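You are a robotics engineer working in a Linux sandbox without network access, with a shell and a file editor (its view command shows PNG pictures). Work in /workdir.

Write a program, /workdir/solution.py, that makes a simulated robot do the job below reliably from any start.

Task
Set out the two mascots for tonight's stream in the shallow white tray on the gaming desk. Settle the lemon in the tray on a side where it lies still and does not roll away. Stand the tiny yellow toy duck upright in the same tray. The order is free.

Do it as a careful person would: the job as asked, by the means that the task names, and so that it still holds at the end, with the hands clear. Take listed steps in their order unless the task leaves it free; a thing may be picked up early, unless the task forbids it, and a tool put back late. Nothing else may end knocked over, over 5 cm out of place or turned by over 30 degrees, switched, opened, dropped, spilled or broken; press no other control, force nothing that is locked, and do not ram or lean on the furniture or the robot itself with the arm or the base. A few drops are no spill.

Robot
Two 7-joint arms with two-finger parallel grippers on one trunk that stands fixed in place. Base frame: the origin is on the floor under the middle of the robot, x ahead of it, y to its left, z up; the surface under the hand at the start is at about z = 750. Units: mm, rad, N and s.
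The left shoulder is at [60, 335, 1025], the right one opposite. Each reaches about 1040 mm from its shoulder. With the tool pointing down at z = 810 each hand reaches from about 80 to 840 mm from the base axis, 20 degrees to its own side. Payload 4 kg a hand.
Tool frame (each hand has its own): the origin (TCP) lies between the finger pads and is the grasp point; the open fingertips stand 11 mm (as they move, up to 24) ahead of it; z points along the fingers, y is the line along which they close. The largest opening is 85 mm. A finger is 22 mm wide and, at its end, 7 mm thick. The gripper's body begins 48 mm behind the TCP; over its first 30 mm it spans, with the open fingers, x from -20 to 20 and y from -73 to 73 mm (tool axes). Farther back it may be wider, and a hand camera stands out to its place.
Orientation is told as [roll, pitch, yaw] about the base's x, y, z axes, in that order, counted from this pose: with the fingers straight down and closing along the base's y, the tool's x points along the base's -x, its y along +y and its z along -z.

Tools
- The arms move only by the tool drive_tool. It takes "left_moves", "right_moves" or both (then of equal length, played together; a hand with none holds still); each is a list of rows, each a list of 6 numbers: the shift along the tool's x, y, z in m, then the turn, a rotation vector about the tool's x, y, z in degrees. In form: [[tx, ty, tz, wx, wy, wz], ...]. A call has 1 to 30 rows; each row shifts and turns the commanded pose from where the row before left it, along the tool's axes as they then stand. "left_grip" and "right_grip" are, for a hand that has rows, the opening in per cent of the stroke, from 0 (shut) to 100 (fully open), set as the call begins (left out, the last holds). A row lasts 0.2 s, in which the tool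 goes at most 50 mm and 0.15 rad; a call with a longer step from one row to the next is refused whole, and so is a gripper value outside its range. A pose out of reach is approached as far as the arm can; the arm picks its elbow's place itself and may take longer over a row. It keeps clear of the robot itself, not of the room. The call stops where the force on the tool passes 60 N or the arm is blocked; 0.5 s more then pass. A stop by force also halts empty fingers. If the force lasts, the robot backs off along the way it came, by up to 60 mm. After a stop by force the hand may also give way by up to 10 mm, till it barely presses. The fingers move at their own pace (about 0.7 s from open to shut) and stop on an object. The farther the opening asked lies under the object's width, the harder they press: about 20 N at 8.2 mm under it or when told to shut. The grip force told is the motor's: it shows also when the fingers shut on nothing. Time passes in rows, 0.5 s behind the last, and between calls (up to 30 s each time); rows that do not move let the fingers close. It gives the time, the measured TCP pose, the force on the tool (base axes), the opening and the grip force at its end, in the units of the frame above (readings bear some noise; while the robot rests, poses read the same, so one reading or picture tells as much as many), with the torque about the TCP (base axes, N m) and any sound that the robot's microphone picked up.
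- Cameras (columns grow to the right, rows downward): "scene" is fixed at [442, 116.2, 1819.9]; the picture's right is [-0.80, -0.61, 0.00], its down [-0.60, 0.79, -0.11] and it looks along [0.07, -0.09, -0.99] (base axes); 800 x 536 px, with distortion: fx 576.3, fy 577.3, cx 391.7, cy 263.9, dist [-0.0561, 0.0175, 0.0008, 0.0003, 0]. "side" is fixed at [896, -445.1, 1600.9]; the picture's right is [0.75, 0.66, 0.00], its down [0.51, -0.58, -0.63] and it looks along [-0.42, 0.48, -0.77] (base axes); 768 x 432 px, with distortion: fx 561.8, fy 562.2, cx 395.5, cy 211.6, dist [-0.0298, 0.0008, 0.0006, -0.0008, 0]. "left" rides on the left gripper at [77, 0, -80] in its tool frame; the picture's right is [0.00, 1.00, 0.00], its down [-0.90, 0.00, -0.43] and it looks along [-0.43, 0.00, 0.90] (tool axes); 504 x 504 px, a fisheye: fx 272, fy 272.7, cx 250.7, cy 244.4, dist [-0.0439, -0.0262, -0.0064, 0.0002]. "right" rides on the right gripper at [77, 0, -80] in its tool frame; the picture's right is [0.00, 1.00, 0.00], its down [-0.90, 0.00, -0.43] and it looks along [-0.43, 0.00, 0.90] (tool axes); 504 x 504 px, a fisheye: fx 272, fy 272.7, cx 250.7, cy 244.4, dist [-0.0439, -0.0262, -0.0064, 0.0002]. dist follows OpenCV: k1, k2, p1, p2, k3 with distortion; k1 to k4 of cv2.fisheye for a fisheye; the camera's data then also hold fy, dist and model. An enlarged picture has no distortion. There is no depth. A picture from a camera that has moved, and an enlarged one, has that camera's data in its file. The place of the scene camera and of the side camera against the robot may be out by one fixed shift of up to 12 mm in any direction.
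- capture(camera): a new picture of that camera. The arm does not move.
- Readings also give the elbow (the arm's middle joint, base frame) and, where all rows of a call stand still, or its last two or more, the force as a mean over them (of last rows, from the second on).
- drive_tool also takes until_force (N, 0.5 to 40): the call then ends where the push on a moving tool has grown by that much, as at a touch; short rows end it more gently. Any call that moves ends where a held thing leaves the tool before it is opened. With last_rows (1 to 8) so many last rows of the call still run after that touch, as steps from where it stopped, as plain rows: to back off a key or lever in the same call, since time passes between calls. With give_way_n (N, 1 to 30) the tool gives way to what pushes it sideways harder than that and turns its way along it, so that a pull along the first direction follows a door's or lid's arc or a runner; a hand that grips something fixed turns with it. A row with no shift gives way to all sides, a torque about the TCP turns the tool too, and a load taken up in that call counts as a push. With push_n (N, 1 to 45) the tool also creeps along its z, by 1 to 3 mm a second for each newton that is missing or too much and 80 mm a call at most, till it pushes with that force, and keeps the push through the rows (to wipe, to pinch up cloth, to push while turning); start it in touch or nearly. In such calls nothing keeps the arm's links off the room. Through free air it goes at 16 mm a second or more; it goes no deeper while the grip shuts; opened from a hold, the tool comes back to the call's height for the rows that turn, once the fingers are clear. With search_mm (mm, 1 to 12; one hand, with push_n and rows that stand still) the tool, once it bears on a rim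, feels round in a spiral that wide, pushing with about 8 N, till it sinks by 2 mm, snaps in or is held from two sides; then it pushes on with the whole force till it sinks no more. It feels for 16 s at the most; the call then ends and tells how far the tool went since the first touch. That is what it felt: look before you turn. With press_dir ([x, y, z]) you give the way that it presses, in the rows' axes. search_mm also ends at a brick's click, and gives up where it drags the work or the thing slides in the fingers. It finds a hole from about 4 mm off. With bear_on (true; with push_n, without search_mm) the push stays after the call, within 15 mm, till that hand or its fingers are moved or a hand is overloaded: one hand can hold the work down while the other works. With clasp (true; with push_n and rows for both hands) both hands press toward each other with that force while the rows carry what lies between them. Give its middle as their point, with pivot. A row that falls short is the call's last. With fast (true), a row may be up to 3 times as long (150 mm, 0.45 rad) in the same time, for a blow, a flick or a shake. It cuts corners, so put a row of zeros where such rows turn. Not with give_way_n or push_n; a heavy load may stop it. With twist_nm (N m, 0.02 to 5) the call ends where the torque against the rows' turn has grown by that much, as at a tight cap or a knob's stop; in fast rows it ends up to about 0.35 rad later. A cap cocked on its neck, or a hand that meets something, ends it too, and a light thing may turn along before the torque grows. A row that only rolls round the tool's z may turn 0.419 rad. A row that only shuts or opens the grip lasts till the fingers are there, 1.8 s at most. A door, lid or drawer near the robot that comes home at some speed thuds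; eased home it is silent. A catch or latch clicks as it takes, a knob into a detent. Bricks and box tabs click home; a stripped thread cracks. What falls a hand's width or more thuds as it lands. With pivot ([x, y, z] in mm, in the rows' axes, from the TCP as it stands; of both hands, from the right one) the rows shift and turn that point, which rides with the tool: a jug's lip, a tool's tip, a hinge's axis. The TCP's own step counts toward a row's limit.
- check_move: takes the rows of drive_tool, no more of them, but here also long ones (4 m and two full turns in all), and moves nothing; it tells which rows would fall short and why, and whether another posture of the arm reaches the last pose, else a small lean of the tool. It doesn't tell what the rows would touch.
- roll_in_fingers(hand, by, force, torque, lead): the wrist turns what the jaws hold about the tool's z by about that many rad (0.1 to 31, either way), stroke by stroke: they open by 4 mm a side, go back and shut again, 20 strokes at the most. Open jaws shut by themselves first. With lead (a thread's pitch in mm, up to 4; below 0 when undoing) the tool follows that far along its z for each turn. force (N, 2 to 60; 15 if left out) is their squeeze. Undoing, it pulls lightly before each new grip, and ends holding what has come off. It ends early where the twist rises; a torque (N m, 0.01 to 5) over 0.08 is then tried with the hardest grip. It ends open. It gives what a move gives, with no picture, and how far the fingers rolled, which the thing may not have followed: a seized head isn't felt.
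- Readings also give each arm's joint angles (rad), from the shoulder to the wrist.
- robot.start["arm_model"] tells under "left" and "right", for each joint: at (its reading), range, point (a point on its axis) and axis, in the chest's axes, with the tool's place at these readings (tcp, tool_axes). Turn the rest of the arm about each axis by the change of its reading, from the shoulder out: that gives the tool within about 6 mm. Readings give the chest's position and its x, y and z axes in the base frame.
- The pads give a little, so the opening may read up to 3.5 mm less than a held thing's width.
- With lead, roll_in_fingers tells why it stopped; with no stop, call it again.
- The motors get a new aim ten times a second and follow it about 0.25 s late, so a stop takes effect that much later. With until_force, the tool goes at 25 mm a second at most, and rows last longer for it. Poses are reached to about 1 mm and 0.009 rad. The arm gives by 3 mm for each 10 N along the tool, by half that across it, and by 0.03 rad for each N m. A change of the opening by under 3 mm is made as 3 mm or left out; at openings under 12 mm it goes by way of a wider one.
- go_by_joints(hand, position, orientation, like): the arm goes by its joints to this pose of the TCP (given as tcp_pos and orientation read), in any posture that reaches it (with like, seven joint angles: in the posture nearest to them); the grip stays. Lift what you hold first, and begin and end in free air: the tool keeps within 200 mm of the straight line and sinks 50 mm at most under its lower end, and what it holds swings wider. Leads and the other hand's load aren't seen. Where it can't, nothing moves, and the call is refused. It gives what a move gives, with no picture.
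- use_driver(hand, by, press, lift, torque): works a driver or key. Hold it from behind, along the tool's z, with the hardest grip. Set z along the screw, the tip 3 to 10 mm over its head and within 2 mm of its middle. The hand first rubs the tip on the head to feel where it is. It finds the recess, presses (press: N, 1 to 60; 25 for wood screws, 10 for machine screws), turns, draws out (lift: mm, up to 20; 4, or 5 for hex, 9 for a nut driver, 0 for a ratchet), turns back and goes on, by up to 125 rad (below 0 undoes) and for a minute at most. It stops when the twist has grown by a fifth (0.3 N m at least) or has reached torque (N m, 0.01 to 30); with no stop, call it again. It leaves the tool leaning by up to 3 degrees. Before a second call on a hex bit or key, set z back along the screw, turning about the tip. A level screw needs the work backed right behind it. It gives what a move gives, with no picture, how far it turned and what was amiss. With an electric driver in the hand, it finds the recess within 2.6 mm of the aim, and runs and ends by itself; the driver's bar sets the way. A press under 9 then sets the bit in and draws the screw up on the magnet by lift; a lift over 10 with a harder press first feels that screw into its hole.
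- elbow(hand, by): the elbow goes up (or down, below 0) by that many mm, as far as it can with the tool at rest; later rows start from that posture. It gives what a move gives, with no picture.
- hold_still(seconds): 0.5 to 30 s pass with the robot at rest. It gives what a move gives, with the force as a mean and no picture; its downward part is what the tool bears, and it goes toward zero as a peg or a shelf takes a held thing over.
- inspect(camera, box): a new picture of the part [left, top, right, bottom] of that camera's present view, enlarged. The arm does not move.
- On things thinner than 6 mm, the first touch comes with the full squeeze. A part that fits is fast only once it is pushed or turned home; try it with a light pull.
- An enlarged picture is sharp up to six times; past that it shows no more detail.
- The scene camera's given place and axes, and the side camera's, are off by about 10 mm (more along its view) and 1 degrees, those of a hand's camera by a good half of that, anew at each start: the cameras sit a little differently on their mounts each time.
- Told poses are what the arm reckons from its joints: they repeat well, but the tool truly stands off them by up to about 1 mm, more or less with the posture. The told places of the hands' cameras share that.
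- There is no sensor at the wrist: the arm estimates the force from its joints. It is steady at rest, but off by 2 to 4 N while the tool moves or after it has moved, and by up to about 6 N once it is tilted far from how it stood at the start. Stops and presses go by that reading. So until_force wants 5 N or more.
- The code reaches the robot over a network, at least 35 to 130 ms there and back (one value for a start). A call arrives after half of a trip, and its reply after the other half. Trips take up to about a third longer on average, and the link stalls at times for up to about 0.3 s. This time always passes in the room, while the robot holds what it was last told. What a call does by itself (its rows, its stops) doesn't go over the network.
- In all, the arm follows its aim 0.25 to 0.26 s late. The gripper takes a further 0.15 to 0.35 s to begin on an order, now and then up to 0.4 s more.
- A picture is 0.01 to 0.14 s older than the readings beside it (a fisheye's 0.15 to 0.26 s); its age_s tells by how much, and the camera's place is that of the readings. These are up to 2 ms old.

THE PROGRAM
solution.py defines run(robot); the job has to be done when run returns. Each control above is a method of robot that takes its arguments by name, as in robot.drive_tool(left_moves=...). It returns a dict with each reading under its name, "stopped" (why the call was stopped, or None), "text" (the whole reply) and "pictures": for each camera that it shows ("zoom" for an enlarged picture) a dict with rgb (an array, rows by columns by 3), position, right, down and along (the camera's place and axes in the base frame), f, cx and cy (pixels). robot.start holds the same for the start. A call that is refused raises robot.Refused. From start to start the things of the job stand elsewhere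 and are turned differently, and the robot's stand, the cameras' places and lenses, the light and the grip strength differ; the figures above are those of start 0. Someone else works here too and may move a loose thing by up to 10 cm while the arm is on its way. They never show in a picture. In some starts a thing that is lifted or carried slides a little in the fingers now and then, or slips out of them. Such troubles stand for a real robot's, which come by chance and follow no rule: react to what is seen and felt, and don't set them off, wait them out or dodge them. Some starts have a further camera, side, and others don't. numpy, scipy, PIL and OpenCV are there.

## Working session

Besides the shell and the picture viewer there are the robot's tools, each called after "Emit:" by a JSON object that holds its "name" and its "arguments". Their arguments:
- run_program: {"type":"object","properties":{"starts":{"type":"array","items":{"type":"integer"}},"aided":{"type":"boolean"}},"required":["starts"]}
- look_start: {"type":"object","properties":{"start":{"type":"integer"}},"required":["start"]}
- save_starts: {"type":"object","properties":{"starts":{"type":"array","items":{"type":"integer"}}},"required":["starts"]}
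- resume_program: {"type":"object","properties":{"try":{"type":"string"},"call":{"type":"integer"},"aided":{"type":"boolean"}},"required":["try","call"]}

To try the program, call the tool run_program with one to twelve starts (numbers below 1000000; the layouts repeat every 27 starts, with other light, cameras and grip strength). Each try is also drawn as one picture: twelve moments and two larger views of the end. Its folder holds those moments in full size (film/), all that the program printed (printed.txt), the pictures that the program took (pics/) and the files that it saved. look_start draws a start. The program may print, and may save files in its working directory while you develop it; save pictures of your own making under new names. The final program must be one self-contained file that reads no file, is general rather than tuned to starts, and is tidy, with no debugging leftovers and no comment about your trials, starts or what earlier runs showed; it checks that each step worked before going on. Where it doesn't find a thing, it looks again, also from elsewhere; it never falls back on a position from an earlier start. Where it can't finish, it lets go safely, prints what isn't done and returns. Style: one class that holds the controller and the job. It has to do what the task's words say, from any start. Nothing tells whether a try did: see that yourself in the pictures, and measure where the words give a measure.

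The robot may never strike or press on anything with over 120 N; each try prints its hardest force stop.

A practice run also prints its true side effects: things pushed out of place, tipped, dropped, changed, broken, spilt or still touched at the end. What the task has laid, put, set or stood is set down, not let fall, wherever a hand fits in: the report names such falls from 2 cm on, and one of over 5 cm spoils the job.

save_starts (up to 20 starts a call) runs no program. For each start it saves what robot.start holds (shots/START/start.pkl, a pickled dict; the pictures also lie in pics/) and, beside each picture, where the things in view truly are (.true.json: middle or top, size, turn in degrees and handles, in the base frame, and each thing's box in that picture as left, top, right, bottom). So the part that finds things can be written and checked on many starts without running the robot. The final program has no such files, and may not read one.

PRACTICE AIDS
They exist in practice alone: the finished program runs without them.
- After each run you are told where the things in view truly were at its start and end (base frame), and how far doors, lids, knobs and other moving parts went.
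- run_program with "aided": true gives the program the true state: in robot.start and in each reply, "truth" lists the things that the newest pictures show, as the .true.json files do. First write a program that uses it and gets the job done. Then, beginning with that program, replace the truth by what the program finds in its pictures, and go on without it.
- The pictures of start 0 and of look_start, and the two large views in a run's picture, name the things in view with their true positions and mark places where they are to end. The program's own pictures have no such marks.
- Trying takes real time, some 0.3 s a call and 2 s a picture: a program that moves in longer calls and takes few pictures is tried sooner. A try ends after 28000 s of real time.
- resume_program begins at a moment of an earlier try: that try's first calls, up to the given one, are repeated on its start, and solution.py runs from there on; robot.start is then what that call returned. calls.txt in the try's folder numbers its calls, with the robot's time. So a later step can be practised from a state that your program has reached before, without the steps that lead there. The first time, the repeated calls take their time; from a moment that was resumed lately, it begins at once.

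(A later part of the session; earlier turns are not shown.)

```bash
cd /workdir; ls; ls runs | tail -20; cat runs/008_start7/log.txt
```

```text
__pycache__
base.py
cal.py
cal2.py
duck.py
e1.py
e2.py
e3.py
final.py
kin.py
lib.py
mk.sh
mont.py
mounts.pkl
parts
pics
runs
shots
solution.py
start0
summ.py
t0.py
t1.py
t10.py
t2.py
t3.py
t4.py
t5.py
t6.py
t7.py
t8.py
t9.py
v
003_start3
004_start0
005_start0
006_start1
006_start2
006_start4
006_start5
006_start6
006_start7
006_start8
006_start9
007_start4
007_start5
007_start8
008_start23
008_start7
. 1 go r t2 [ 429.3 -450.3 1019.7] q [-1.   0.3 -0.9  1.7  0.3  1.3  2.4] F [ 0.5 -0.9  0.3] w 85.3 0.1 
find_tray left
  . 2 go l t4 [ 394.6 -150.1  979.1] q [ 0.7  0.8 -0.5  1.   0.3  1.4  2. ] F [-0.5 -0.8  0.5] w 85.3 0.0 
  . 4 go l t6 [ 391.3 -114.6  910.1] q [ 0.7  0.7 -0.5  1.3  0.4  1.2  2. ] F [-0.1 -1.3  0.9] w 85.3 0.0 
find_tray => (array([ 337.9, -113.7,  753. ]), np.float64(-0.2))
calibrate left
  . 6 dr l t8 [ 391.  -115.   955.1] q [ 0.7  0.7 -0.5  1.2  0.3  1.3  2. ] F [-0.2 -1.7  0.6] w 85.3 0.1 
  . 7 go l t10 [ 297.9 -113.8  870.1] q [ 0.8  0.7 -0.5  1.5  0.4  1.   1.7] F [ 0.  -1.1  1.3] w 85.3 0.2 
  . 8 dr l t12 [ 297.9 -113.5  837. ] q [ 0.8  0.7 -0.5  1.6  0.4  0.9  1.7] F [0.7 0.4 1.3] w 85.3 0.1 
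  . 9 dr l t13 [ 297.9 -113.9  837.7] q [ 0.8  0.7 -0.5  1.6  0.4  0.9  1.7] F [0.5 0.7 0.7] w 40.0 0.0 
  find_tray left
    . 13 dr l t16 [ 297.6 -113.1  882.7] q [ 0.7  0.7 -0.5  1.5  0.4  1.   1.7] F [-0.6 -0.9 -1.1] w 40.0 0.0 
    . 14 go l t17 [ 392.9 -113.8  909.8] q [ 0.7  0.8 -0.5  1.3  0.4  1.2  2. ] F [-1.7  0.4  1.1] w 40.0 0.1 
  find_tray => (array([ 339.4, -111.1,  753. ]), np.float64(-0.2))
calibrate => {'left': array([-1.3,  3.7,  0.2])}
locate left
  see 17 left duck [740.  301.4 855.8] yaw -151 tilt 1 crown -116 ERR [ 1.  -0.8 -1.2] true tilt 0
  . 18 dr l t20 [ 393.2 -113.8  954.9] q [ 0.7  0.7 -0.5  1.2  0.3  1.3  2. ] F [-0.1 -0.4  0.4] w 40.0 0.1 
  . 19 go l t22 [669.  253.9 979. ] q [ 0.   0.6 -0.5  1.5  1.   1.   1.6] F [ 0.   0.4 -0.6] w 40.0 0.1 
  see 21 left duck [738.9 302.4 856.7] yaw -151 tilt 1 crown -126 ERR [-0.1  0.2 -0.3] true tilt 0
locate => True
take_duck
  . 22 go l t24 [699.5 276.2 941.5] q [-0.   0.7 -0.5  1.5  1.1  0.9  1.6] F [-0.6  0.6  0.5] w 40.0 0.1 
  . 23 dr l t25 [699.5 276.3 941.6] q [-0.   0.7 -0.5  1.5  1.1  0.9  1.6] F [-0.6  0.8  0.7] w 32.1 0.0 
  see 25 left duck [739.3 302.6 856.7] yaw -151 tilt 1 crown -125 ERR [ 0.3  0.5 -0.3] true tilt 0
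  . 26 dr l t28 [720.4 289.9 906.2] q [-0.   0.8 -0.5  1.5  1.1  0.9  1.5] F [-0.2  0.1  1.5] w 32.1 0.0 
  see 29 left duck [718.4 349.3 856.6] yaw -147 tilt 1 crown -82 ERR [-0.4  1.1 -0.4] true tilt 0
take_duck => changed
take_duck
  . 30 dr l t29 [711.2 283.4 951.3] q [-0.   0.7 -0.5  1.4  1.1  1.   1.6] F [-1.5  1.1 -0.4] w 32.1 0.0 
  . 31 go l t31 [679.1 322.8 941.5] q [-0.1  0.6 -0.5  1.6  1.1  0.8  1.6] F [-0.2 -0.9  0.8] w 32.1 0.1 
  . 32 dr l t31 [679.2 322.9 941.6] q [-0.1  0.6 -0.5  1.6  1.1  0.9  1.6] F [-0.4 -1.1  0.9] w 32.1 0.0 
  see 34 left duck [718.9 349.  856.7] yaw -146 tilt 1 crown -136 ERR [ 0.1  0.7 -0.3] true tilt 0
  . 35 dr l t34 [700.  335.8 906.2] q [-0.1  0.7 -0.5  1.6  1.2  0.8  1.5] F [ 0.1 -2.7  0.9] w 32.1 0.1 
  see 37 left duck [718.7 349.3 857.1] yaw -145 tilt 1 crown -146 ERR [-0.1  1.   0.1] true tilt 0
  . 38 dr l t36 [714.7 346.8 880.7] q [-0.1  0.8 -0.5  1.6  1.2  0.8  1.5] F [ 0.3 -1.4  1.4] w 32.1 0.0 
  see 40 left duck [719.2 349.1 857.2] yaw -148 tilt 1 crown -44 ERR [0.4 0.9 0.2] true tilt 0
  . 41 dr l t37 [715.3 346.8 880.6] q [-0.1  0.8 -0.5  1.5  1.2  0.8  1.5] F [ 0.  -0.7  1. ] w 32.1 0.0 
  feel_down left
    . 42 dr l t39 [714.9 347.2 874.6] q [-0.1  0.8 -0.4  1.6  1.2  0.8  1.5] F [-1.9  2.   2. ] w 32.1 0.1 stopped in row 10 (left hand): the force on the tool changed by as much as 
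  feel_down => -0.037347718192449975
  . 43 dr l t40 [714.7 347.1 875.5] q [-0.1  0.8 -0.4  1.6  1.2  0.8  1.5] F [-2.1  1.7  0.1] w 32.1 0.1 
  . 44 dr l t41 [716.  346.9 875.2] q [-0.1  0.8 -0.4  1.6  1.2  0.8  1.5] F [-2.5  1.5  1.1] w 17.6 32.7 
take_duck => held
bring_duck
  . 45 dr l t42 [703.4 338.7 890.1] q [-0.1  0.7 -0.5  1.6  1.2  0.8  1.5] F [-1.1  1.2 -0.7] w 17.6 32.0 
  . 46 go l t44 [656.4 141.4 888.7] q [ 0.3  0.8 -0.5  1.5  1.1  1.   1.3] F [-1.   0.6 -0.3] w 17.6 32.9 
  . 47 go l t48 [429.8  41.5 835. ] q [ 0.3  0.6 -0.6  2.3  2.2  0.6  0.8] F [-0.9  0.2  2.7] w 17.6 32.5 
  . 48 go l t51 [ 288.7 -109.6  811.6] q [ 1.   0.7 -0.5  2.1  1.8  0.8  0.7] F [-2.5  0.8  1.5] w 17.6 32.8 
  see 50 left duck [ 292.9 -111.8  793.3] yaw 150 tilt 1 crown -3 ERR [ 1.1 -0.6  0.4] true tilt 1
  . 51 go l t52 [ 287.7 -108.6  799.5] q [ 1.   0.8 -0.5  2.2  1.8  0.8  0.6] F [-2.1  0.7 -0.6] w 17.6 33.3 
  feel_down left
    . 52 dr l t53 [ 287.6 -108.4  784.3] q [ 1.   0.8 -0.5  2.2  1.9  0.8  0.6] F [-2.2  1.2 -0.5] w 17.6 33.2 
    . 53 dr l t56 [ 287.8 -109.   779.5] q [ 1.   0.8 -0.5  2.2  1.9  0.8  0.6] F [-0.1  0.5  1. ] w 17.6 33.3 stopped in row 10 (left hand): the force on the tool changed by as much as 
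  feel_down => 0.2348167461527737
  . 54 dr l t57 [ 287.8 -109.   779.4] q [ 1.   0.8 -0.5  2.2  1.9  0.8  0.6] F [0.1 0.4 0.6] w 31.6 0.0 
  . 55 dr l t59 [271.5 -99.8 820.3] q [ 1.   0.7 -0.6  2.2  1.8  0.8  0.7] F [-1.8  0.9 -2.4] w 32.1 0.0 
bring_duck => True
find_tray left
  . 57 dr l t62 [261.4 -94.  869.2] q [ 1.   0.6 -0.6  2.2  1.6  0.8  0.8] F [-1.4  0.5 -1.3] w 31.6 0.0 
  . 58 go l t66 [ 394.3 -111.1  910.2] q [ 0.6  0.7 -0.5  1.3  0.4  1.2  2. ] F [-1.2  1.9 -0.1] w 31.6 0.0 
find_tray => (array([ 338.9, -110.7,  753. ]), np.float64(-0.2))
duck_stands left
  see 61 left duck [ 290.2 -110.7  758. ] yaw 151 tilt 0 crown 94 ERR [-0.7  0.4 -3. ] true tilt 0
duck_stands => True
. 62 dr l t69 [ 393.9 -110.8  955. ] q [ 0.6  0.7 -0.5  1.2  0.3  1.3  2. ] F [-0.7 -0.5 -1.4] w 31.6 0.0 
. 63 go l t71 [ 449.4  110.2 1029.8] q [ 0.   0.4 -0.7  1.5  0.3  1.3  2.4] F [-2.3 -0.4  0.7] w 31.6 0.1 
calibrate right
  . 64 go r t75 [ 298.8 -110.2  870. ] q [ 0.1  0.4 -0.8  2.1  0.5  0.8  1.9] F [ 0.1 -0.6 -0.7] w 85.3 0.0 
  . 65 dr r t77 [ 299.  -111.   838.3] q [ 0.2  0.5 -0.8  2.2  0.6  0.7  1.8] F [-0.1  0.1 -0.3] w 85.3 0.2 
  . 66 dr r t78 [ 298.9 -111.1  838.2] q [ 0.2  0.5 -0.8  2.2  0.6  0.7  1.8] F [-0.1  0.1 -0.2] w 40.0 0.1 
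  find_tray right
    . 70 dr r t81 [ 298.8 -111.2  882.6] q [ 0.1  0.4 -0.9  2.1  0.5  0.8  1.9] F [ 0.  -2.4 -0.2] w 40.0 0.1 
    . 71 go r t82 [ 393.8 -110.7  909.6] q [ 0.1  0.5 -0.7  1.8  0.4  1.   2.2] F [ 1.5 -2.  -1. ] w 40.0 0.1 
  find_tray => (array([ 339., -110.,  753.]), np.float64(-0.1))
calibrate => {'left': array([-1.3,  3.7,  0.2]), 'right': array([ 2.9,  3.9, -3.7])}
carry_lemon
  locate right
    see 74 right lemon [ 278.2 -279.1  778. ] yaw 23 tilt 9 crown -157 ERR [-0.8  0.9  0. ] true tilt 0
    . 75 dr r t84 [ 394.  -110.8  955. ] q [ 0.   0.4 -0.8  1.8  0.3  1.1  2.2] F [ 0.6 -1.2 -0.2] w 40.0 0.1 
    . 76 go r t87 [ 333.1 -279.3  908.2] q [-0.8  0.3 -1.1  2.2  0.4  0.8  2.5] F [ 0.5 -1.1 -0.7] w 40.0 0.0 
    see 78 right lemon [ 279.7 -279.   778.7] yaw 22 tilt 1 crown -158 ERR [0.7 1.  0.7] true tilt 0
  locate => True
  . 79 dr r t88 [ 333.1 -279.3  952.9] q [-0.9  0.2 -1.3  2.1  0.3  1.   2.7] F [0.7 0.2 0.2] w 40.0 0.0 
  . 80 go r t90 [ 294.9 -275.2  894.5] q [-0.6  0.4 -1.   2.2  0.4  0.9  2.9] F [-0.1 -0.7  0.9] w 40.0 0.1 
  . 81 dr r t91 [ 295.1 -275.2  894.5] q [-0.6  0.4 -1.   2.2  0.4  0.9  2.9] F [ 0.  -0.7  0.7] w 71.3 0.1 
  see 83 right lemon [ 279.1 -279.2  778.6] yaw 23 tilt 2 crown -157 ERR [0.1 0.8 0.6] true tilt 0
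  . 84 dr r t94 [ 287.7 -277.1  840. ] q [-0.5  0.5 -0.9  2.3  0.5  0.7  2.7] F [0.4 0.4 0.5] w 71.3 0.1 
  see 86 right lemon [ 279.2 -279.4  778.8] yaw 22 tilt 5 crown -158 ERR [0.2 0.6 0.8] true tilt 0
  . 87 dr r t97 [ 279.6 -278.9  785.8] q [-0.3  0.6 -0.7  2.4  0.8  0.5  2.5] F [ 0.4 -0.3  0.6] w 71.3 0.0 
  see 89 right lemon [ 278.5 -279.9  778. ] yaw 22 tilt 9 crown -158 ERR [-0.5  0.1  0. ] true tilt 0
  . 90 dr r t98 [ 279.8 -279.9  784.8] q [-0.3  0.6 -0.7  2.4  0.8  0.5  2.5] F [ 0.6 -0.3 -0.2] w 71.3 0.0 
  . 91 dr r t100 [ 279.8 -279.8  786.2] q [-0.3  0.6 -0.7  2.4  0.8  0.5  2.5] F [ 0.7 -0.3  4.4] w 50.5 27.5 
  . 92 dr r t101 [ 279.9 -279.3  821.8] q [-0.4  0.5 -0.8  2.4  0.6  0.7  2.6] F [ 1.6 -0.2 -1.4] w 50.5 27.5 
  . 93 dr r t104 [ 366.  -110.2  822.6] q [ 0.1  0.7 -0.7  1.9  0.4  0.8  2.1] F [ 1.2  0.3 -1.3] w 50.5 27.2 
  feel_down right
    . 94 dr r t106 [ 367.3 -110.   794.6] q [ 0.1  0.7 -0.7  2.   0.5  0.7  2.1] F [ 0.8 -0.4 -0.3] w 50.5 27.2 
    . 95 dr r t108 [ 367.3 -109.9  789.2] q [ 0.1  0.7 -0.7  2.   0.5  0.7  2.1] F [0.7 0.1 0.4] w 50.5 27.1 stopped in row 9 (right hand): the force on the tool changed by as much as 
  feel_down => 1.268123518809034
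  . 96 dr r t110 [ 367.3 -109.8  789.2] q [ 0.1  0.7 -0.7  2.   0.5  0.7  2.1] F [0.7 0.4 0.4] w 64.8 0.0 
  . 97 dr r t111 [ 372.1 -111.1  834. ] q [ 0.   0.7 -0.7  1.9  0.4  0.8  2.1] F [ 0.3 -0.5  1. ] w 64.8 0.1 
carry_lemon => True
find_tray right
  . 98 dr r t113 [ 373.5 -110.9  879.3] q [ 0.   0.6 -0.8  1.9  0.4  1.   2.2] F [ 0.1 -0.1  0.2] w 64.8 0.1 
  . 99 go r t114 [ 394.2 -109.6  910.3] q [ 0.1  0.5 -0.7  1.8  0.4  1.   2.2] F [-0.2 -1.  -0.4] w 64.8 0.0 
find_tray => (array([ 340. , -109.7,  753. ]), np.float64(-0.3))
lemon_lies_still
  see 102 right lemon [ 368.5 -110.   778. ] yaw 1 tilt 5 crown -179 ERR [ 1.5 -0.  -3. ] true tilt 0
  see 105 right lemon [ 368.5 -110.   778. ] yaw 1 tilt 5 crown -179 ERR [ 1.5 -0.  -3. ] true tilt 0
lemon_lies_still => True
duck_stands right
  see 107 right duck [ 290.  -109.9  758. ] yaw 151 tilt 0 crown -155 ERR [-1.   1.1 -3. ] true tilt 0
duck_stands => True
put_down_here right
put_down_here => None
. 108 dr r t119 [ 394.  -110.1  955.4] q [ 0.   0.4 -0.8  1.8  0.3  1.1  2.2] F [-0.2 -0.3 -0.1] w 64.8 0.0 
. 109 go r t122 [ 430.  -450.1 1019.7] q [-1.   0.3 -0.9  1.7  0.3  1.3  2.4] F [-0.3 -0.1 -0.5] w 64.8 0.2 
put_down_here left
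put_down_here => None
```

```bash
cd /workdir; cat parts/a_head.py parts/b_see.py
```

```text
"""Stand the toy duck and lay the lemon in the white tray (mm, degrees, base frame)."""
import itertools

import cv2
import numpy as np
from scipy.ndimage import gaussian_filter1d, map_coordinates
from scipy.optimize import least_squares
from scipy.spatial.transform import Rotation

UP = np.array([0.0, 0.0, 1.0])
DESK = 750.0
FLOOR, RIM = DESK + 3, DESK + 12
TRAY_HALF = np.array([80.0, 55.0])
STROKE = 85.0
CRUISE = DESK + 120
SWIVELS = {"left": (20, 30, 10, 40), "right": (-20, -32, -8)}
RESTS = {"left": (np.array([450.0, 110.0, 1030.0]), 0), "right": (np.array([430.0, -450.0, 1020.0]), -45)}

# Places for the mascots, from the middle of the tray's floor along its length and width.
DUCK_PLACE, LEMON_PLACE, LEMON_ASIDE = (-47, 0, 0), (27, 0, 0), (27, -160, -3)

# A loudspeaker hangs close behind the duck's perch, so the hand comes in slanted toward it.
PERCH_HEADINGS, SLANT = (34, 26, 42), 35

# shape: a union of ellipsoids (middle, radii); axis: its long axis; area: as seen, on average;
# look: the radius of a close look; slack: of its outline; heights: at which its middle may be;
# stops: the distances at which the nearing hand looks at it again.
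DUCK = {"shape": np.array([(0, 0, 0, 10.6, 8.7, 7.9), (4.1, 0, 12.15, 6.3, 6.3, 6.3),
                           (8.7, 0, 11.1, 6.1, 3, 1.75), (3, 0, 7, 5, 4.8, 3),
                           (0, 0, -7.3, 8.1, 8.1, 0.8), (0, 0, -6.1, 8.1, 8.1, 1)]),
        "axis": 2, "area": 370.0, "look": 28.0, "slack": 0.5, "heights": (DESK + 8, DESK + 140),
        "stops": (75, 32, 0)}
LEMON = {"shape": np.array([(2, 0, 0, 39.5, 29.3, 29.3), (-28, 0, 0, 16, 8, 8)]),
         "axis": 0, "area": 3400.0, "look": 70.0, "slack": 1.8, "heights": (DESK + 28, DESK + 31),
         "stops": (110, 55, 0)}


def unit(v):
    return v / np.linalg.norm(v, axis=-1, keepdims=True)


def turn(axis, degrees):
    return Rotation.from_rotvec(np.radians(degrees) * unit(np.asarray(axis, float))).as_matrix()


def level(heading):
    """The level unit vector with this heading."""
    return turn(UP, heading)[:, 0]


def heading_of(v):
    return np.degrees(np.arctan2(v[1], v[0]))


def angle_between(a, b):
    return np.degrees(Rotation.from_matrix(a.T @ b).magnitude())


def aim(heading, slant=0.0, camera_over=False):
    """Tool axes for fingers that slant from straight down toward a heading."""
    axes = turn(UP, heading) @ turn((0, 1, 0), -slant) @ np.diag([-1.0, 1.0, -1.0])
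    return axes @ turn(UP, 180) if camera_over else axes


def tip_reach(width):
    """How far the fingertips stand ahead of the TCP at this opening."""
    return np.sqrt(57.5 ** 2 - (width / 2 - 5.5) ** 2) - 33


def fingers_depth(axes, width):
    """How far the fingers' lowest corner lies under the TCP."""
    return np.abs(axes[2]) @ (11, width / 2 + 7, tip_reach(width))


def camera_axes(picture):
    return np.array([picture["right"], picture["down"], picture["along"]], float)


def project(picture, points):
    """Pixels at which a picture shows points of the room."""
    x, y, z = np.moveaxis((points - picture["position"]) @ camera_axes(picture).T, -1, 0)
    k = picture.get("dist")
    if picture.get("model") == "fisheye":
        radius = np.hypot(x, y) + 1e-9
        angle = np.arctan2(radius, z)
        scale = angle * np.polyval([k[3], k[2], k[1], k[0], 1], np.minimum(angle, 1.2) ** 2) / radius
        x, y = x * scale, y * scale
    else:
        x, y = x / np.maximum(z, 1.0), y / np.maximum(z, 1.0)
        if k is not None:
            r2 = np.minimum(x * x + y * y, 1.5)
            scale = np.polyval([k[4], k[1], k[0], 1], r2)
            x, y = (x * scale + 2 * k[2] * x * y + k[3] * (r2 + 2 * x * x),
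                    y * scale + 2 * k[3] * x * y + k[2] * (r2 + 2 * y * y))
    return np.stack([x * picture["f"] + picture["cx"],
                     y * picture.get("fy", picture["f"]) + picture["cy"]], -1)


def rays(picture, pixels):
    """Unit vectors along which a picture's pixels look."""
    def along(plane):
        radius = np.linalg.norm(plane, axis=-1, keepdims=True) + 1e-9
        depth = radius / np.tan(radius) if picture.get("model") == "fisheye" else np.ones_like(radius)
        return unit(np.concatenate([plane, depth], -1)) @ camera_axes(picture)

    pixels = np.asarray(pixels, float)
    plane = (pixels - (picture["cx"], picture["cy"])) / picture["f"]
    for _ in range(8 if picture.get("dist") is not None or "fy" in picture else 0):
        plane += (pixels - project(picture, picture["position"] + 1000 * along(plane))) / picture["f"]
    return along(plane)


def sample(picture, points):
    """The picture's colours at a grid of points of the room."""
    pixels = project(picture, points).astype(np.float32)
    return cv2.remap(picture["rgb"], pixels[..., 0], pixels[..., 1], cv2.INTER_LINEAR)


def fit_edges(picture, lines_at, start, reaches):
    """Fit lines of the room, drawn with their bright side on the left, to a picture's edges.

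    Gives the parameters of lines_at and, for each line, the share of it that lies on an edge.
    """
    grey = cv2.GaussianBlur(picture["rgb"][..., 1].astype(np.float32), (0, 0), 0.7)
    spread = np.linspace(0.12, 0.88, 16)[:, None]

    def pixels_at(values):
        lines = lines_at(values)
        return project(picture, lines[:, :1] + spread * (lines[:, 1:] - lines[:, :1]))

    values = np.array(start, float)
    for reach in reaches:
        pixels = pixels_at(values)
        normals = unit(np.gradient(pixels, axis=1))[..., ::-1] * (1, -1)
        offsets = np.arange(-reach, reach + 0.1, 0.25)
        probes = pixels[:, :, None] + offsets[:, None] * normals[:, :, None]
        profile = map_coordinates(grey, [probes[..., 1], probes[..., 0]], order=1, cval=np.nan)
        rise = np.nan_to_num(profile[..., 8:] - profile[..., :-8])
        seen = rise.max(-1) > 15
        weights = np.maximum(rise - 0.7 * rise.max(-1, keepdims=True), 1e-9)
        weights *= np.abs(offsets[4:-4] - offsets[4:-4][rise.argmax(-1)][..., None]) < 1.6
        edges = pixels + normals * (weights @ offsets[4:-4] / weights.sum(-1))[..., None]
        fit = least_squares(lambda v: (((pixels_at(v) - edges) * normals).sum(-1) * seen).ravel(),
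                            values, loss="soft_l1", f_scale=0.7, max_nfev=30)
        values = fit.x
    return values, (seen & (np.abs(fit.fun.reshape(seen.shape)) < 2.2)).mean(1)


def tray_in(picture):
    """The pose (axes, middle of the floor) of the white tray in a picture, or None."""
    cell = 3.0
    xs, ys = np.arange(50, 750, cell), np.arange(-600, 400, cell)
    grid = np.stack([*np.meshgrid(xs, ys), np.full((len(ys), len(xs)), RIM)], -1)
    top_view = np.log(sample(picture, grid)[..., 1].astype(np.float32) + 30)
    spots = cell * np.stack(np.meshgrid(np.arange(-36, 37), np.arange(-36, 37)), -1)
    best = (0.0, None)
    for yaw in range(-90, 90, 6):
        local = spots @ turn(UP, yaw)[:2, :2]
        beyond = np.abs(local) - TRAY_HALF
        contrasts = []
        for axis, sign in itertools.product((0, 1), (1, -1)):
            side = (sign * local[..., axis] > 0) & (beyond[..., 1 - axis] < -4)
            inner, outer = (side & (np.abs(beyond[..., axis] - middle) < 7) for middle in (-8, 10))
            contrasts.append(cv2.filter2D(top_view, -1, inner / inner.sum() - outer / outer.sum()))
        score = np.min(contrasts, 0) + 0.3 * np.mean(contrasts, 0)
        if score.max() > best[0]:
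            best = (score.max(), np.r_[grid.reshape(-1, 3)[score.argmax()], yaw])
    if best[0] < 0.35:
        return None

    def rim(values):
        corners = np.c_[TRAY_HALF * [(1, 1), (-1, 1), (-1, -1), (1, -1)], np.zeros(4)]
        corners = corners @ turn(UP, values[3]).T + values[:3]
        return np.stack([corners, np.roll(corners, -1, 0)], 1)

    scale = picture["f"] / np.linalg.norm(best[1][:3] - picture["position"])
    (x, y, z, yaw), shares = fit_edges(picture, rim, best[1], (2 + 9 * scale, 2 + 4 * scale, 3))
    if np.sort(shares)[1] < 0.5 or shares.min() < 0.2 or abs(z - RIM) > 25:
        return None
    return turn(UP, (yaw + 90) % 180 - 90), np.array([x, y, FLOOR])


def camera_shift_in(picture, place, axes, width):
    """How far a hand's camera sits off its told place (tool axes), or None.

    The picture shows the hand's dark fingertips against something bright.
    """
    tip, inner, outer = tip_reach(width) - 1.7, width / 2, width / 2 + 7.1
    path = np.array([(-10.1, inner, tip - 20), (-10.1, inner, tip), (10.1, inner, tip),
                     (10.1, outer, tip), (10.1, outer, tip - 6)])
    lines = np.concatenate([np.stack([p[:-1], p[1:]], 1) for p in (path, path[::-1] * (1, -1, 1))])
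    grey = cv2.GaussianBlur(picture["rgb"][..., 1].astype(np.float32), (0, 0), 1)
    strength = np.hypot(cv2.Sobel(grey, -1, 1, 0), cv2.Sobel(grey, -1, 0, 1))
    strength = np.minimum(strength, 300) * (cv2.erode(grey, np.ones((7, 7))) < 90)
    strength = cv2.GaussianBlur(strength, (0, 0), 2)
    points = np.concatenate([lines[:, 0] + f * (lines[:, 1] - lines[:, 0]) for f in np.linspace(0.1, 0.9, 5)])
    shifts = np.array(list(itertools.product(range(-15, 16), repeat=3)), float)
    pixels = project(picture, place + (points - shifts[:, None]) @ axes.T).round().astype(int)
    pixels = pixels.clip(0, np.array(grey.shape[::-1]) - 1)
    start = shifts[strength[pixels[..., 1], pixels[..., 0]].sum(1).argmax()]
    shift, shares = fit_edges(picture, lambda s: place + (lines - s) @ axes.T, start, (6, 4, 3))
    return shift if min(shares[:4].mean(), shares[4:].mean()) > 0.55 else None


def yellowness(rgb):
    red, green, blue = cv2.split(cv2.GaussianBlur(rgb.astype(np.float32), (0, 0), 0.8))
    return (np.minimum(red, green) - blue) / (np.maximum(red, green) + 15)


def outline(picture, point, radius):
    """Rays round the yellow patch that a picture shows near a point, or None."""
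    size = 220
    view = point - picture["position"]
    right = unit(np.cross(picture["down"], view))
    patch_axes = np.array([right, np.cross(unit(view), right)]) * 2 * radius / size
    cells = np.stack(np.meshgrid(np.arange(size), np.arange(size)), -1)
    patch = sample(picture, point + (cells - size / 2) @ patch_axes).astype(np.float32)
    yellow = yellowness(patch)
    near = np.hypot(*(cells - size / 2).T) < 0.35 * size
    peak = np.percentile(yellow[near], 95)
    if peak < 0.25:
        return None
    limit = max(0.3 * peak, (peak + np.percentile(yellow[~near], 60)) / 2)
    mask = cv2.morphologyEx((yellow > limit).astype(np.uint8), cv2.MORPH_OPEN, np.ones((3, 3)))
    mask = cv2.morphologyEx(mask, cv2.MORPH_CLOSE, cv2.getStructuringElement(cv2.MORPH_ELLIPSE, (7, 7)))
    contours = [c for c in cv2.findContours(mask, cv2.RETR_EXTERNAL, cv2.CHAIN_APPROX_NONE)[0]
                if cv2.contourArea(c) > 0.025 * size ** 2]
    if not contours:
        return None
    border = max(contours, key=lambda c: cv2.pointPolygonTest(c, (size / 2, size / 2), True))[:, 0]
    border = gaussian_filter1d(border.astype(float), 2, axis=0, mode="wrap")
    normals = unit(np.roll(border, -3, 0) - np.roll(border, 3, 0) + 1e-9)[:, ::-1] * (-1, 1)
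    offsets = np.arange(-3, 7.1, 0.5)
    probes = (border[:, None] + offsets[:, None] * normals[:, None]).astype(np.float32)
    colours = cv2.remap(cv2.GaussianBlur(patch, (0, 0), 0.8), probes[..., 0], probes[..., 1], cv2.INTER_LINEAR)
    change = np.linalg.norm(np.gradient(colours, axis=1), axis=-1) * np.exp(-(offsets / 7) ** 2)
    weights = np.maximum(change - 0.7 * change.max(1, keepdims=True), 1e-9)
    border += normals * (weights @ offsets / weights.sum(1))[:, None]
    return unit(view + (border[np.linspace(0, len(border) - 1, 90).astype(int)] - size / 2) @ patch_axes)


def gaps(shape, axes, place, eye, directions):
    """By how much rays pass outside (or, below zero, inside) a union of ellipsoids."""
    middles, radii = shape[:, None, :3], shape[:, None, 3:]
    start, along = ((eye - place) @ axes - middles) / radii, unit(directions @ axes / radii)
    nearest = start - along * (start * along).sum(-1, keepdims=True)
    distance = np.linalg.norm(nearest, axis=-1)
    return ((distance - 1) * distance / (np.linalg.norm(nearest / radii, axis=-1) + 1e-9)).min(0)


def extent(thing, axes, direction):
    """How far a mascot reaches from its middle in a direction."""
    local = direction @ axes
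    return (thing["shape"][:, :3] @ local + np.linalg.norm(thing["shape"][:, 3:] * local, axis=1)).max()


def resting_turns(thing):
    """Axes in which a mascot may rest, to start a fit from."""
    upright = [turn(UP, yaw) for yaw in range(0, 360, 60)]
    if thing is LEMON:
        return upright
    return upright + [turn(UP, yaw) @ turn((0, 1, 0), 92) @ turn(UP, roll)
                      for yaw in range(0, 360, 45) for roll in range(0, 360, 90)]


def fit_pose(thing, eye, directions, turns, tilt_weight):
    """The pose (axes, middle) in which a mascot shows these outline rays, or None.

    Each fit starts from one of the turns and is held near its tilt with the given weight.
    """
    view = unit(directions.mean(0))
    solid_angle = abs(np.cross(directions - view, np.roll(directions, 1, 0) - view).sum(0) @ view) / 2
    distance = np.sqrt(thing["area"] / solid_angle)
    freedom = np.r_[[0.3 * distance] * 3, [25] * 3]

    def pose(values, axes):
        return Rotation.from_rotvec(values[3:] / 20).as_matrix() @ axes, values[:3]

    def misfit(values, first_axes):
        axes, middle = pose(values, first_axes)
        off = gaps(thing["shape"], axes, middle, eye, directions) / thing["slack"]
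        off *= distance / np.linalg.norm(middle - eye)
        standing = abs(first_axes[2, 2])
        return np.r_[0.5 * np.sign(off) * np.sqrt(np.log1p(4 * off ** 2)),
                     tilt_weight * (axes[2] - first_axes[2]) * (standing, standing, 1)]

    fits = []
    for axes in turns:
        start = np.r_[eye + view * distance - axes @ thing["shape"][:, :3].mean(0) / 2, 0, 0, 0]
        fit = least_squares(misfit, start, args=(axes,), method="dogbox", max_nfev=25, ftol=1e-3,
                            bounds=(start - freedom, start + freedom))
        fits.append((fit.cost, np.mean(np.abs(fit.fun) < 0.63), pose(fit.x, axes)))
    _, share, (axes, middle) = min(fits, key=lambda fit: fit[0])
    height = np.clip(middle[2], *thing["heights"])
    stretch = (height - eye[2]) / (middle[2] - eye[2])
    if share < 0.72 or abs(stretch - 1) > 0.06 + 10 / distance:
        return None
    return axes, eye + stretch * (middle - eye)


def yellow_spots(picture, thing):
    """Places at which yellow patches of a picture could be this mascot, going by their size."""
    yellow = yellowness(picture["rgb"])
    eye = picture["position"]
    spots = []
    for limit in (0.42, 0.3, 0.16):
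        _, _, boxes, middles = cv2.connectedComponentsWithStats((yellow > limit).astype(np.uint8))
        for (_, _, width, height, area), pixel in zip(boxes[1:], middles[1:]):
            if area < 25 or area < 0.35 * width * height or max(width, height) > 2.6 * min(width, height):
                continue
            view, across, down = rays(picture, pixel + [(0, 0), (1, 0), (0, 1)])
            scale = 1 / np.sqrt(area * np.linalg.norm(np.cross(across - view, down - view)))
            if view[2] > -0.1:
                continue
            distance = scale * np.sqrt(thing["area"])
            fitting = np.clip(distance, *np.sort((thing["heights"] - eye[2]) / view[2]))
            as_lemon = scale * np.sqrt(LEMON["area"]) * view[2] / (LEMON["heights"][0] - eye[2])
            if not 0.65 * fitting < distance < 1.5 * fitting:
                continue
            if thing is DUCK and view[2] < -0.6 and 0.75 < as_lemon < 1.4:
                continue
            spot = eye + view * fitting
            if all(np.linalg.norm(np.cross(other - eye, view)) > thing["look"] / 2 for other in spots):
                spots.append(spot)
    return spots
```

```bash
cd /workdir; cat parts/c_motion.py
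```

```text
class MascotSetter:
    """Finds the tray, the duck and the lemon in the pictures and sets the two out."""

    def __init__(self, robot):
        self.robot = robot
        self.state = dict(robot.start)
        self.fixed_cameras = [c for c in ("scene", "side") if c in robot.start["pictures"]]
        self.camera_shift = {}
        self.tray = None

    # ---- arms

    def call(self, control, **arguments):
        reply = getattr(self.robot, control)(**arguments)
        self.state.update(reply)
        return reply

    def pose(self, hand):
        turned = Rotation.from_euler("xyz", self.state[hand + "_orientation"]).as_matrix()
        return np.array(self.state[hand + "_tcp_pos"], float), turned @ aim(0)

    def width(self, hand):
        return self.state[hand + "_width"]

    def is_at(self, hand, place, axes):
        now, now_axes = self.pose(hand)
        return np.linalg.norm(now - place) < 4 and angle_between(now_axes, axes) < 2

    def chain(self, hand, angles):
        """The tool's pose and each joint's point and axis at these joint angles."""
        start = self.robot.start
        model = start["arm_model"][hand]
        axes, shift = np.array(start["chest axes"]).T, np.array(start["chest position"])
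        steps = Rotation.from_rotvec(unit(np.array(model["axis"])) * (angles - model["at"])[:, None])
        points, hinges = [], []
        for point, hinge, step in zip(model["point"], model["axis"], steps.as_matrix()):
            points.append(axes @ point + shift)
            hinges.append(axes @ hinge)
            axes = axes @ step
            shift = points[-1] - axes @ point
        return (axes @ model["tcp"] + shift, axes @ np.array(model["tool_axes"]).T,
                np.array(points), np.array(hinges))

    def posture(self, hand, place, axes):
        """Joint angles clear of their limits that reach a pose with the elbow up and out, or None."""
        model = self.robot.start["arm_model"][hand]
        low, high = np.array(model["range"]).T
        tcp, tool, points, _ = self.chain(hand, np.array(model["at"]))
        reach = place + axes @ tool.T @ (points[5] - tcp) - points[1]
        for swivel in SWIVELS[hand]:
            normal = turn(reach, -swivel) @ unit(np.cross(UP, reach))
            angles = np.array(model["at"], float)
            for _ in range(40):
                tcp, tool, points, hinges = self.chain(hand, angles)
                error = np.r_[(place - tcp) / 300, Rotation.from_matrix(axes @ tool.T).as_rotvec(),
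                              normal @ (points[1] - points[3]) / 300]
                if np.abs(error).max() < 2e-3:
                    break
                elbow = np.cross(hinges, points[3] - points) @ normal * (np.arange(7) < 3)
                slopes = np.vstack([np.cross(hinges, tcp - points).T / 300, hinges.T, elbow / 300])
                step = slopes.T @ np.linalg.solve(slopes @ slopes.T + 1e-4 * np.eye(7), error)
                angles += step * min(1, 0.4 / np.abs(step).max())
            else:
                continue
            for joint in (1, 5):
                if angles[joint] < 0:
                    angles[joint] *= -1
                    angles[[joint - 1, joint + 1]] += np.pi
            angles = (angles + np.pi) % (2 * np.pi) - np.pi
            if np.all(np.minimum(angles - low, high - angles) > 0.09):
                return angles
        return None

    def swing(self, hand, place, axes):
        """Go through free air by the joints; tells whether the hand arrived."""
        angles = self.posture(hand, place, axes)
        if angles is None:
            return False
        try:
            self.call("go_by_joints", hand=hand, position=[float(v) for v in place], like=angles.tolist(),
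                      orientation=Rotation.from_matrix(axes @ aim(0)).as_euler("xyz").tolist())
        except self.robot.Refused:
            return False
        return self.is_at(hand, place, axes)

    def move(self, hand, place, axes=None, step=30.0, touch=None, opening=None):
        """Go along a straight line, ending at a touch if asked; tells whether the hand arrived."""
        start, start_axes = self.pose(hand)
        axes = start_axes if axes is None else axes
        spin = Rotation.from_matrix(start_axes.T @ axes).as_rotvec()
        count = int(np.ceil(max(np.linalg.norm(place - start) / step, np.linalg.norm(spin) / 0.12, 1)))
        rows = []
        for i in range(count):
            now = start_axes @ Rotation.from_rotvec(spin * i / count).as_matrix()
            rows.append((np.r_[now.T @ (place - start) / 1000, np.degrees(spin)] / count).tolist())
        options = {} if touch is None else {"until_force": touch}
        if opening is not None:
            options[hand + "_grip"] = min(100.0, 100 * opening / STROKE)
        for first in range(0, count, 30):
            if self.call("drive_tool", **{hand + "_moves": rows[first:first + 30]}, **options)["stopped"]:
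                return False
        return self.is_at(hand, place, axes)

    def grip(self, hand, opening):
        self.call("drive_tool", **{hand + "_moves": [[0] * 6], hand + "_grip": min(100.0, 100 * opening / STROKE)})

    def holds(self, hand):
        return self.width(hand) > 8 and self.state[hand + "_grip_force"] > 5

    def rise(self, hand):
        """Draw the hand back and up until it is over everything low on the desk."""
        place, axes = self.pose(hand)
        if place[2] < CRUISE + 45 and place[2] > CRUISE or place[2] < CRUISE - 10:
            away = UP - 0.6 * axes[:, 2]
            self.move(hand, place + away / away[2] * max(CRUISE - place[2], 45), step=15)

    def travel(self, hand, place, axes):
        """Go to a pose by way of free air; tells whether the hand arrived."""
        if self.is_at(hand, place, axes):
            return True
        if self.posture(hand, place, axes) is None:
            return False
        self.rise(hand)
        above = place + max(CRUISE - place[2], 0) * UP
        return self.swing(hand, above, axes) and (above[2] - place[2] < 1 or self.move(hand, place, axes, touch=8))

    def rest(self, hand):
        place, heading = RESTS[hand]
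        self.travel(hand, place, aim(heading))

    def feel_down(self, hand, place, axes):
        """Lower the hand gently till it touches, which is expected at this place; gives how far over it that was."""
        for _ in range(2):
            if self.pose(hand)[0][2] < place[2] + 8 or self.move(hand, place + 6 * UP, axes, step=5, touch=7):
                self.move(hand, place - 8 * UP, axes, step=1, touch=6)
            over = self.pose(hand)[0][2] - place[2]
            if over < 4.5:
                break
        return over

    def let_go(self, hand):
        self.grip(hand, self.width(hand) + 14)
        place, axes = self.pose(hand)
        self.move(hand, place + 45 * unit(UP - 2 * axes[:, 2]), step=8)

    def put_down_here(self, hand):
        """Stand what the hand holds on whatever is under it."""
        if self.holds(hand):
            self.move(hand, np.r_[self.pose(hand)[0][:2], DESK + 15], step=3, touch=7)
            self.let_go(hand)

    # ---- cameras

    def corrected(self, camera, picture):
        picture = dict(picture, position=np.array(picture["position"], float))
        if camera in self.camera_shift:
            picture["position"] += self.pose(camera)[1] @ self.camera_shift[camera]
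        return picture

    def look(self, camera):
        return self.corrected(camera, self.call("capture", camera=camera)["pictures"][camera])

    def enlarge(self, camera, picture, point, radius):
        """An enlarged picture of a ball round a point that the picture shows, or None."""
        view = unit(point - picture["position"])
        across = unit(np.cross(view, picture["down"]))
        pixels = project(picture, point + radius * np.array([turn(view, a) @ across for a in range(0, 360, 45)]))
        size = picture["rgb"].shape[1::-1]
        box = np.r_[np.clip(pixels.min(0), 0, size), np.clip(pixels.max(0), 0, size)].round().astype(int)
        if min(box[2:] - box[:2]) < 12:
            return None
        try:
            return self.corrected(camera, self.call("inspect", camera=camera, box=box.tolist())["pictures"]["zoom"])
        except self.robot.Refused:
            return None
```

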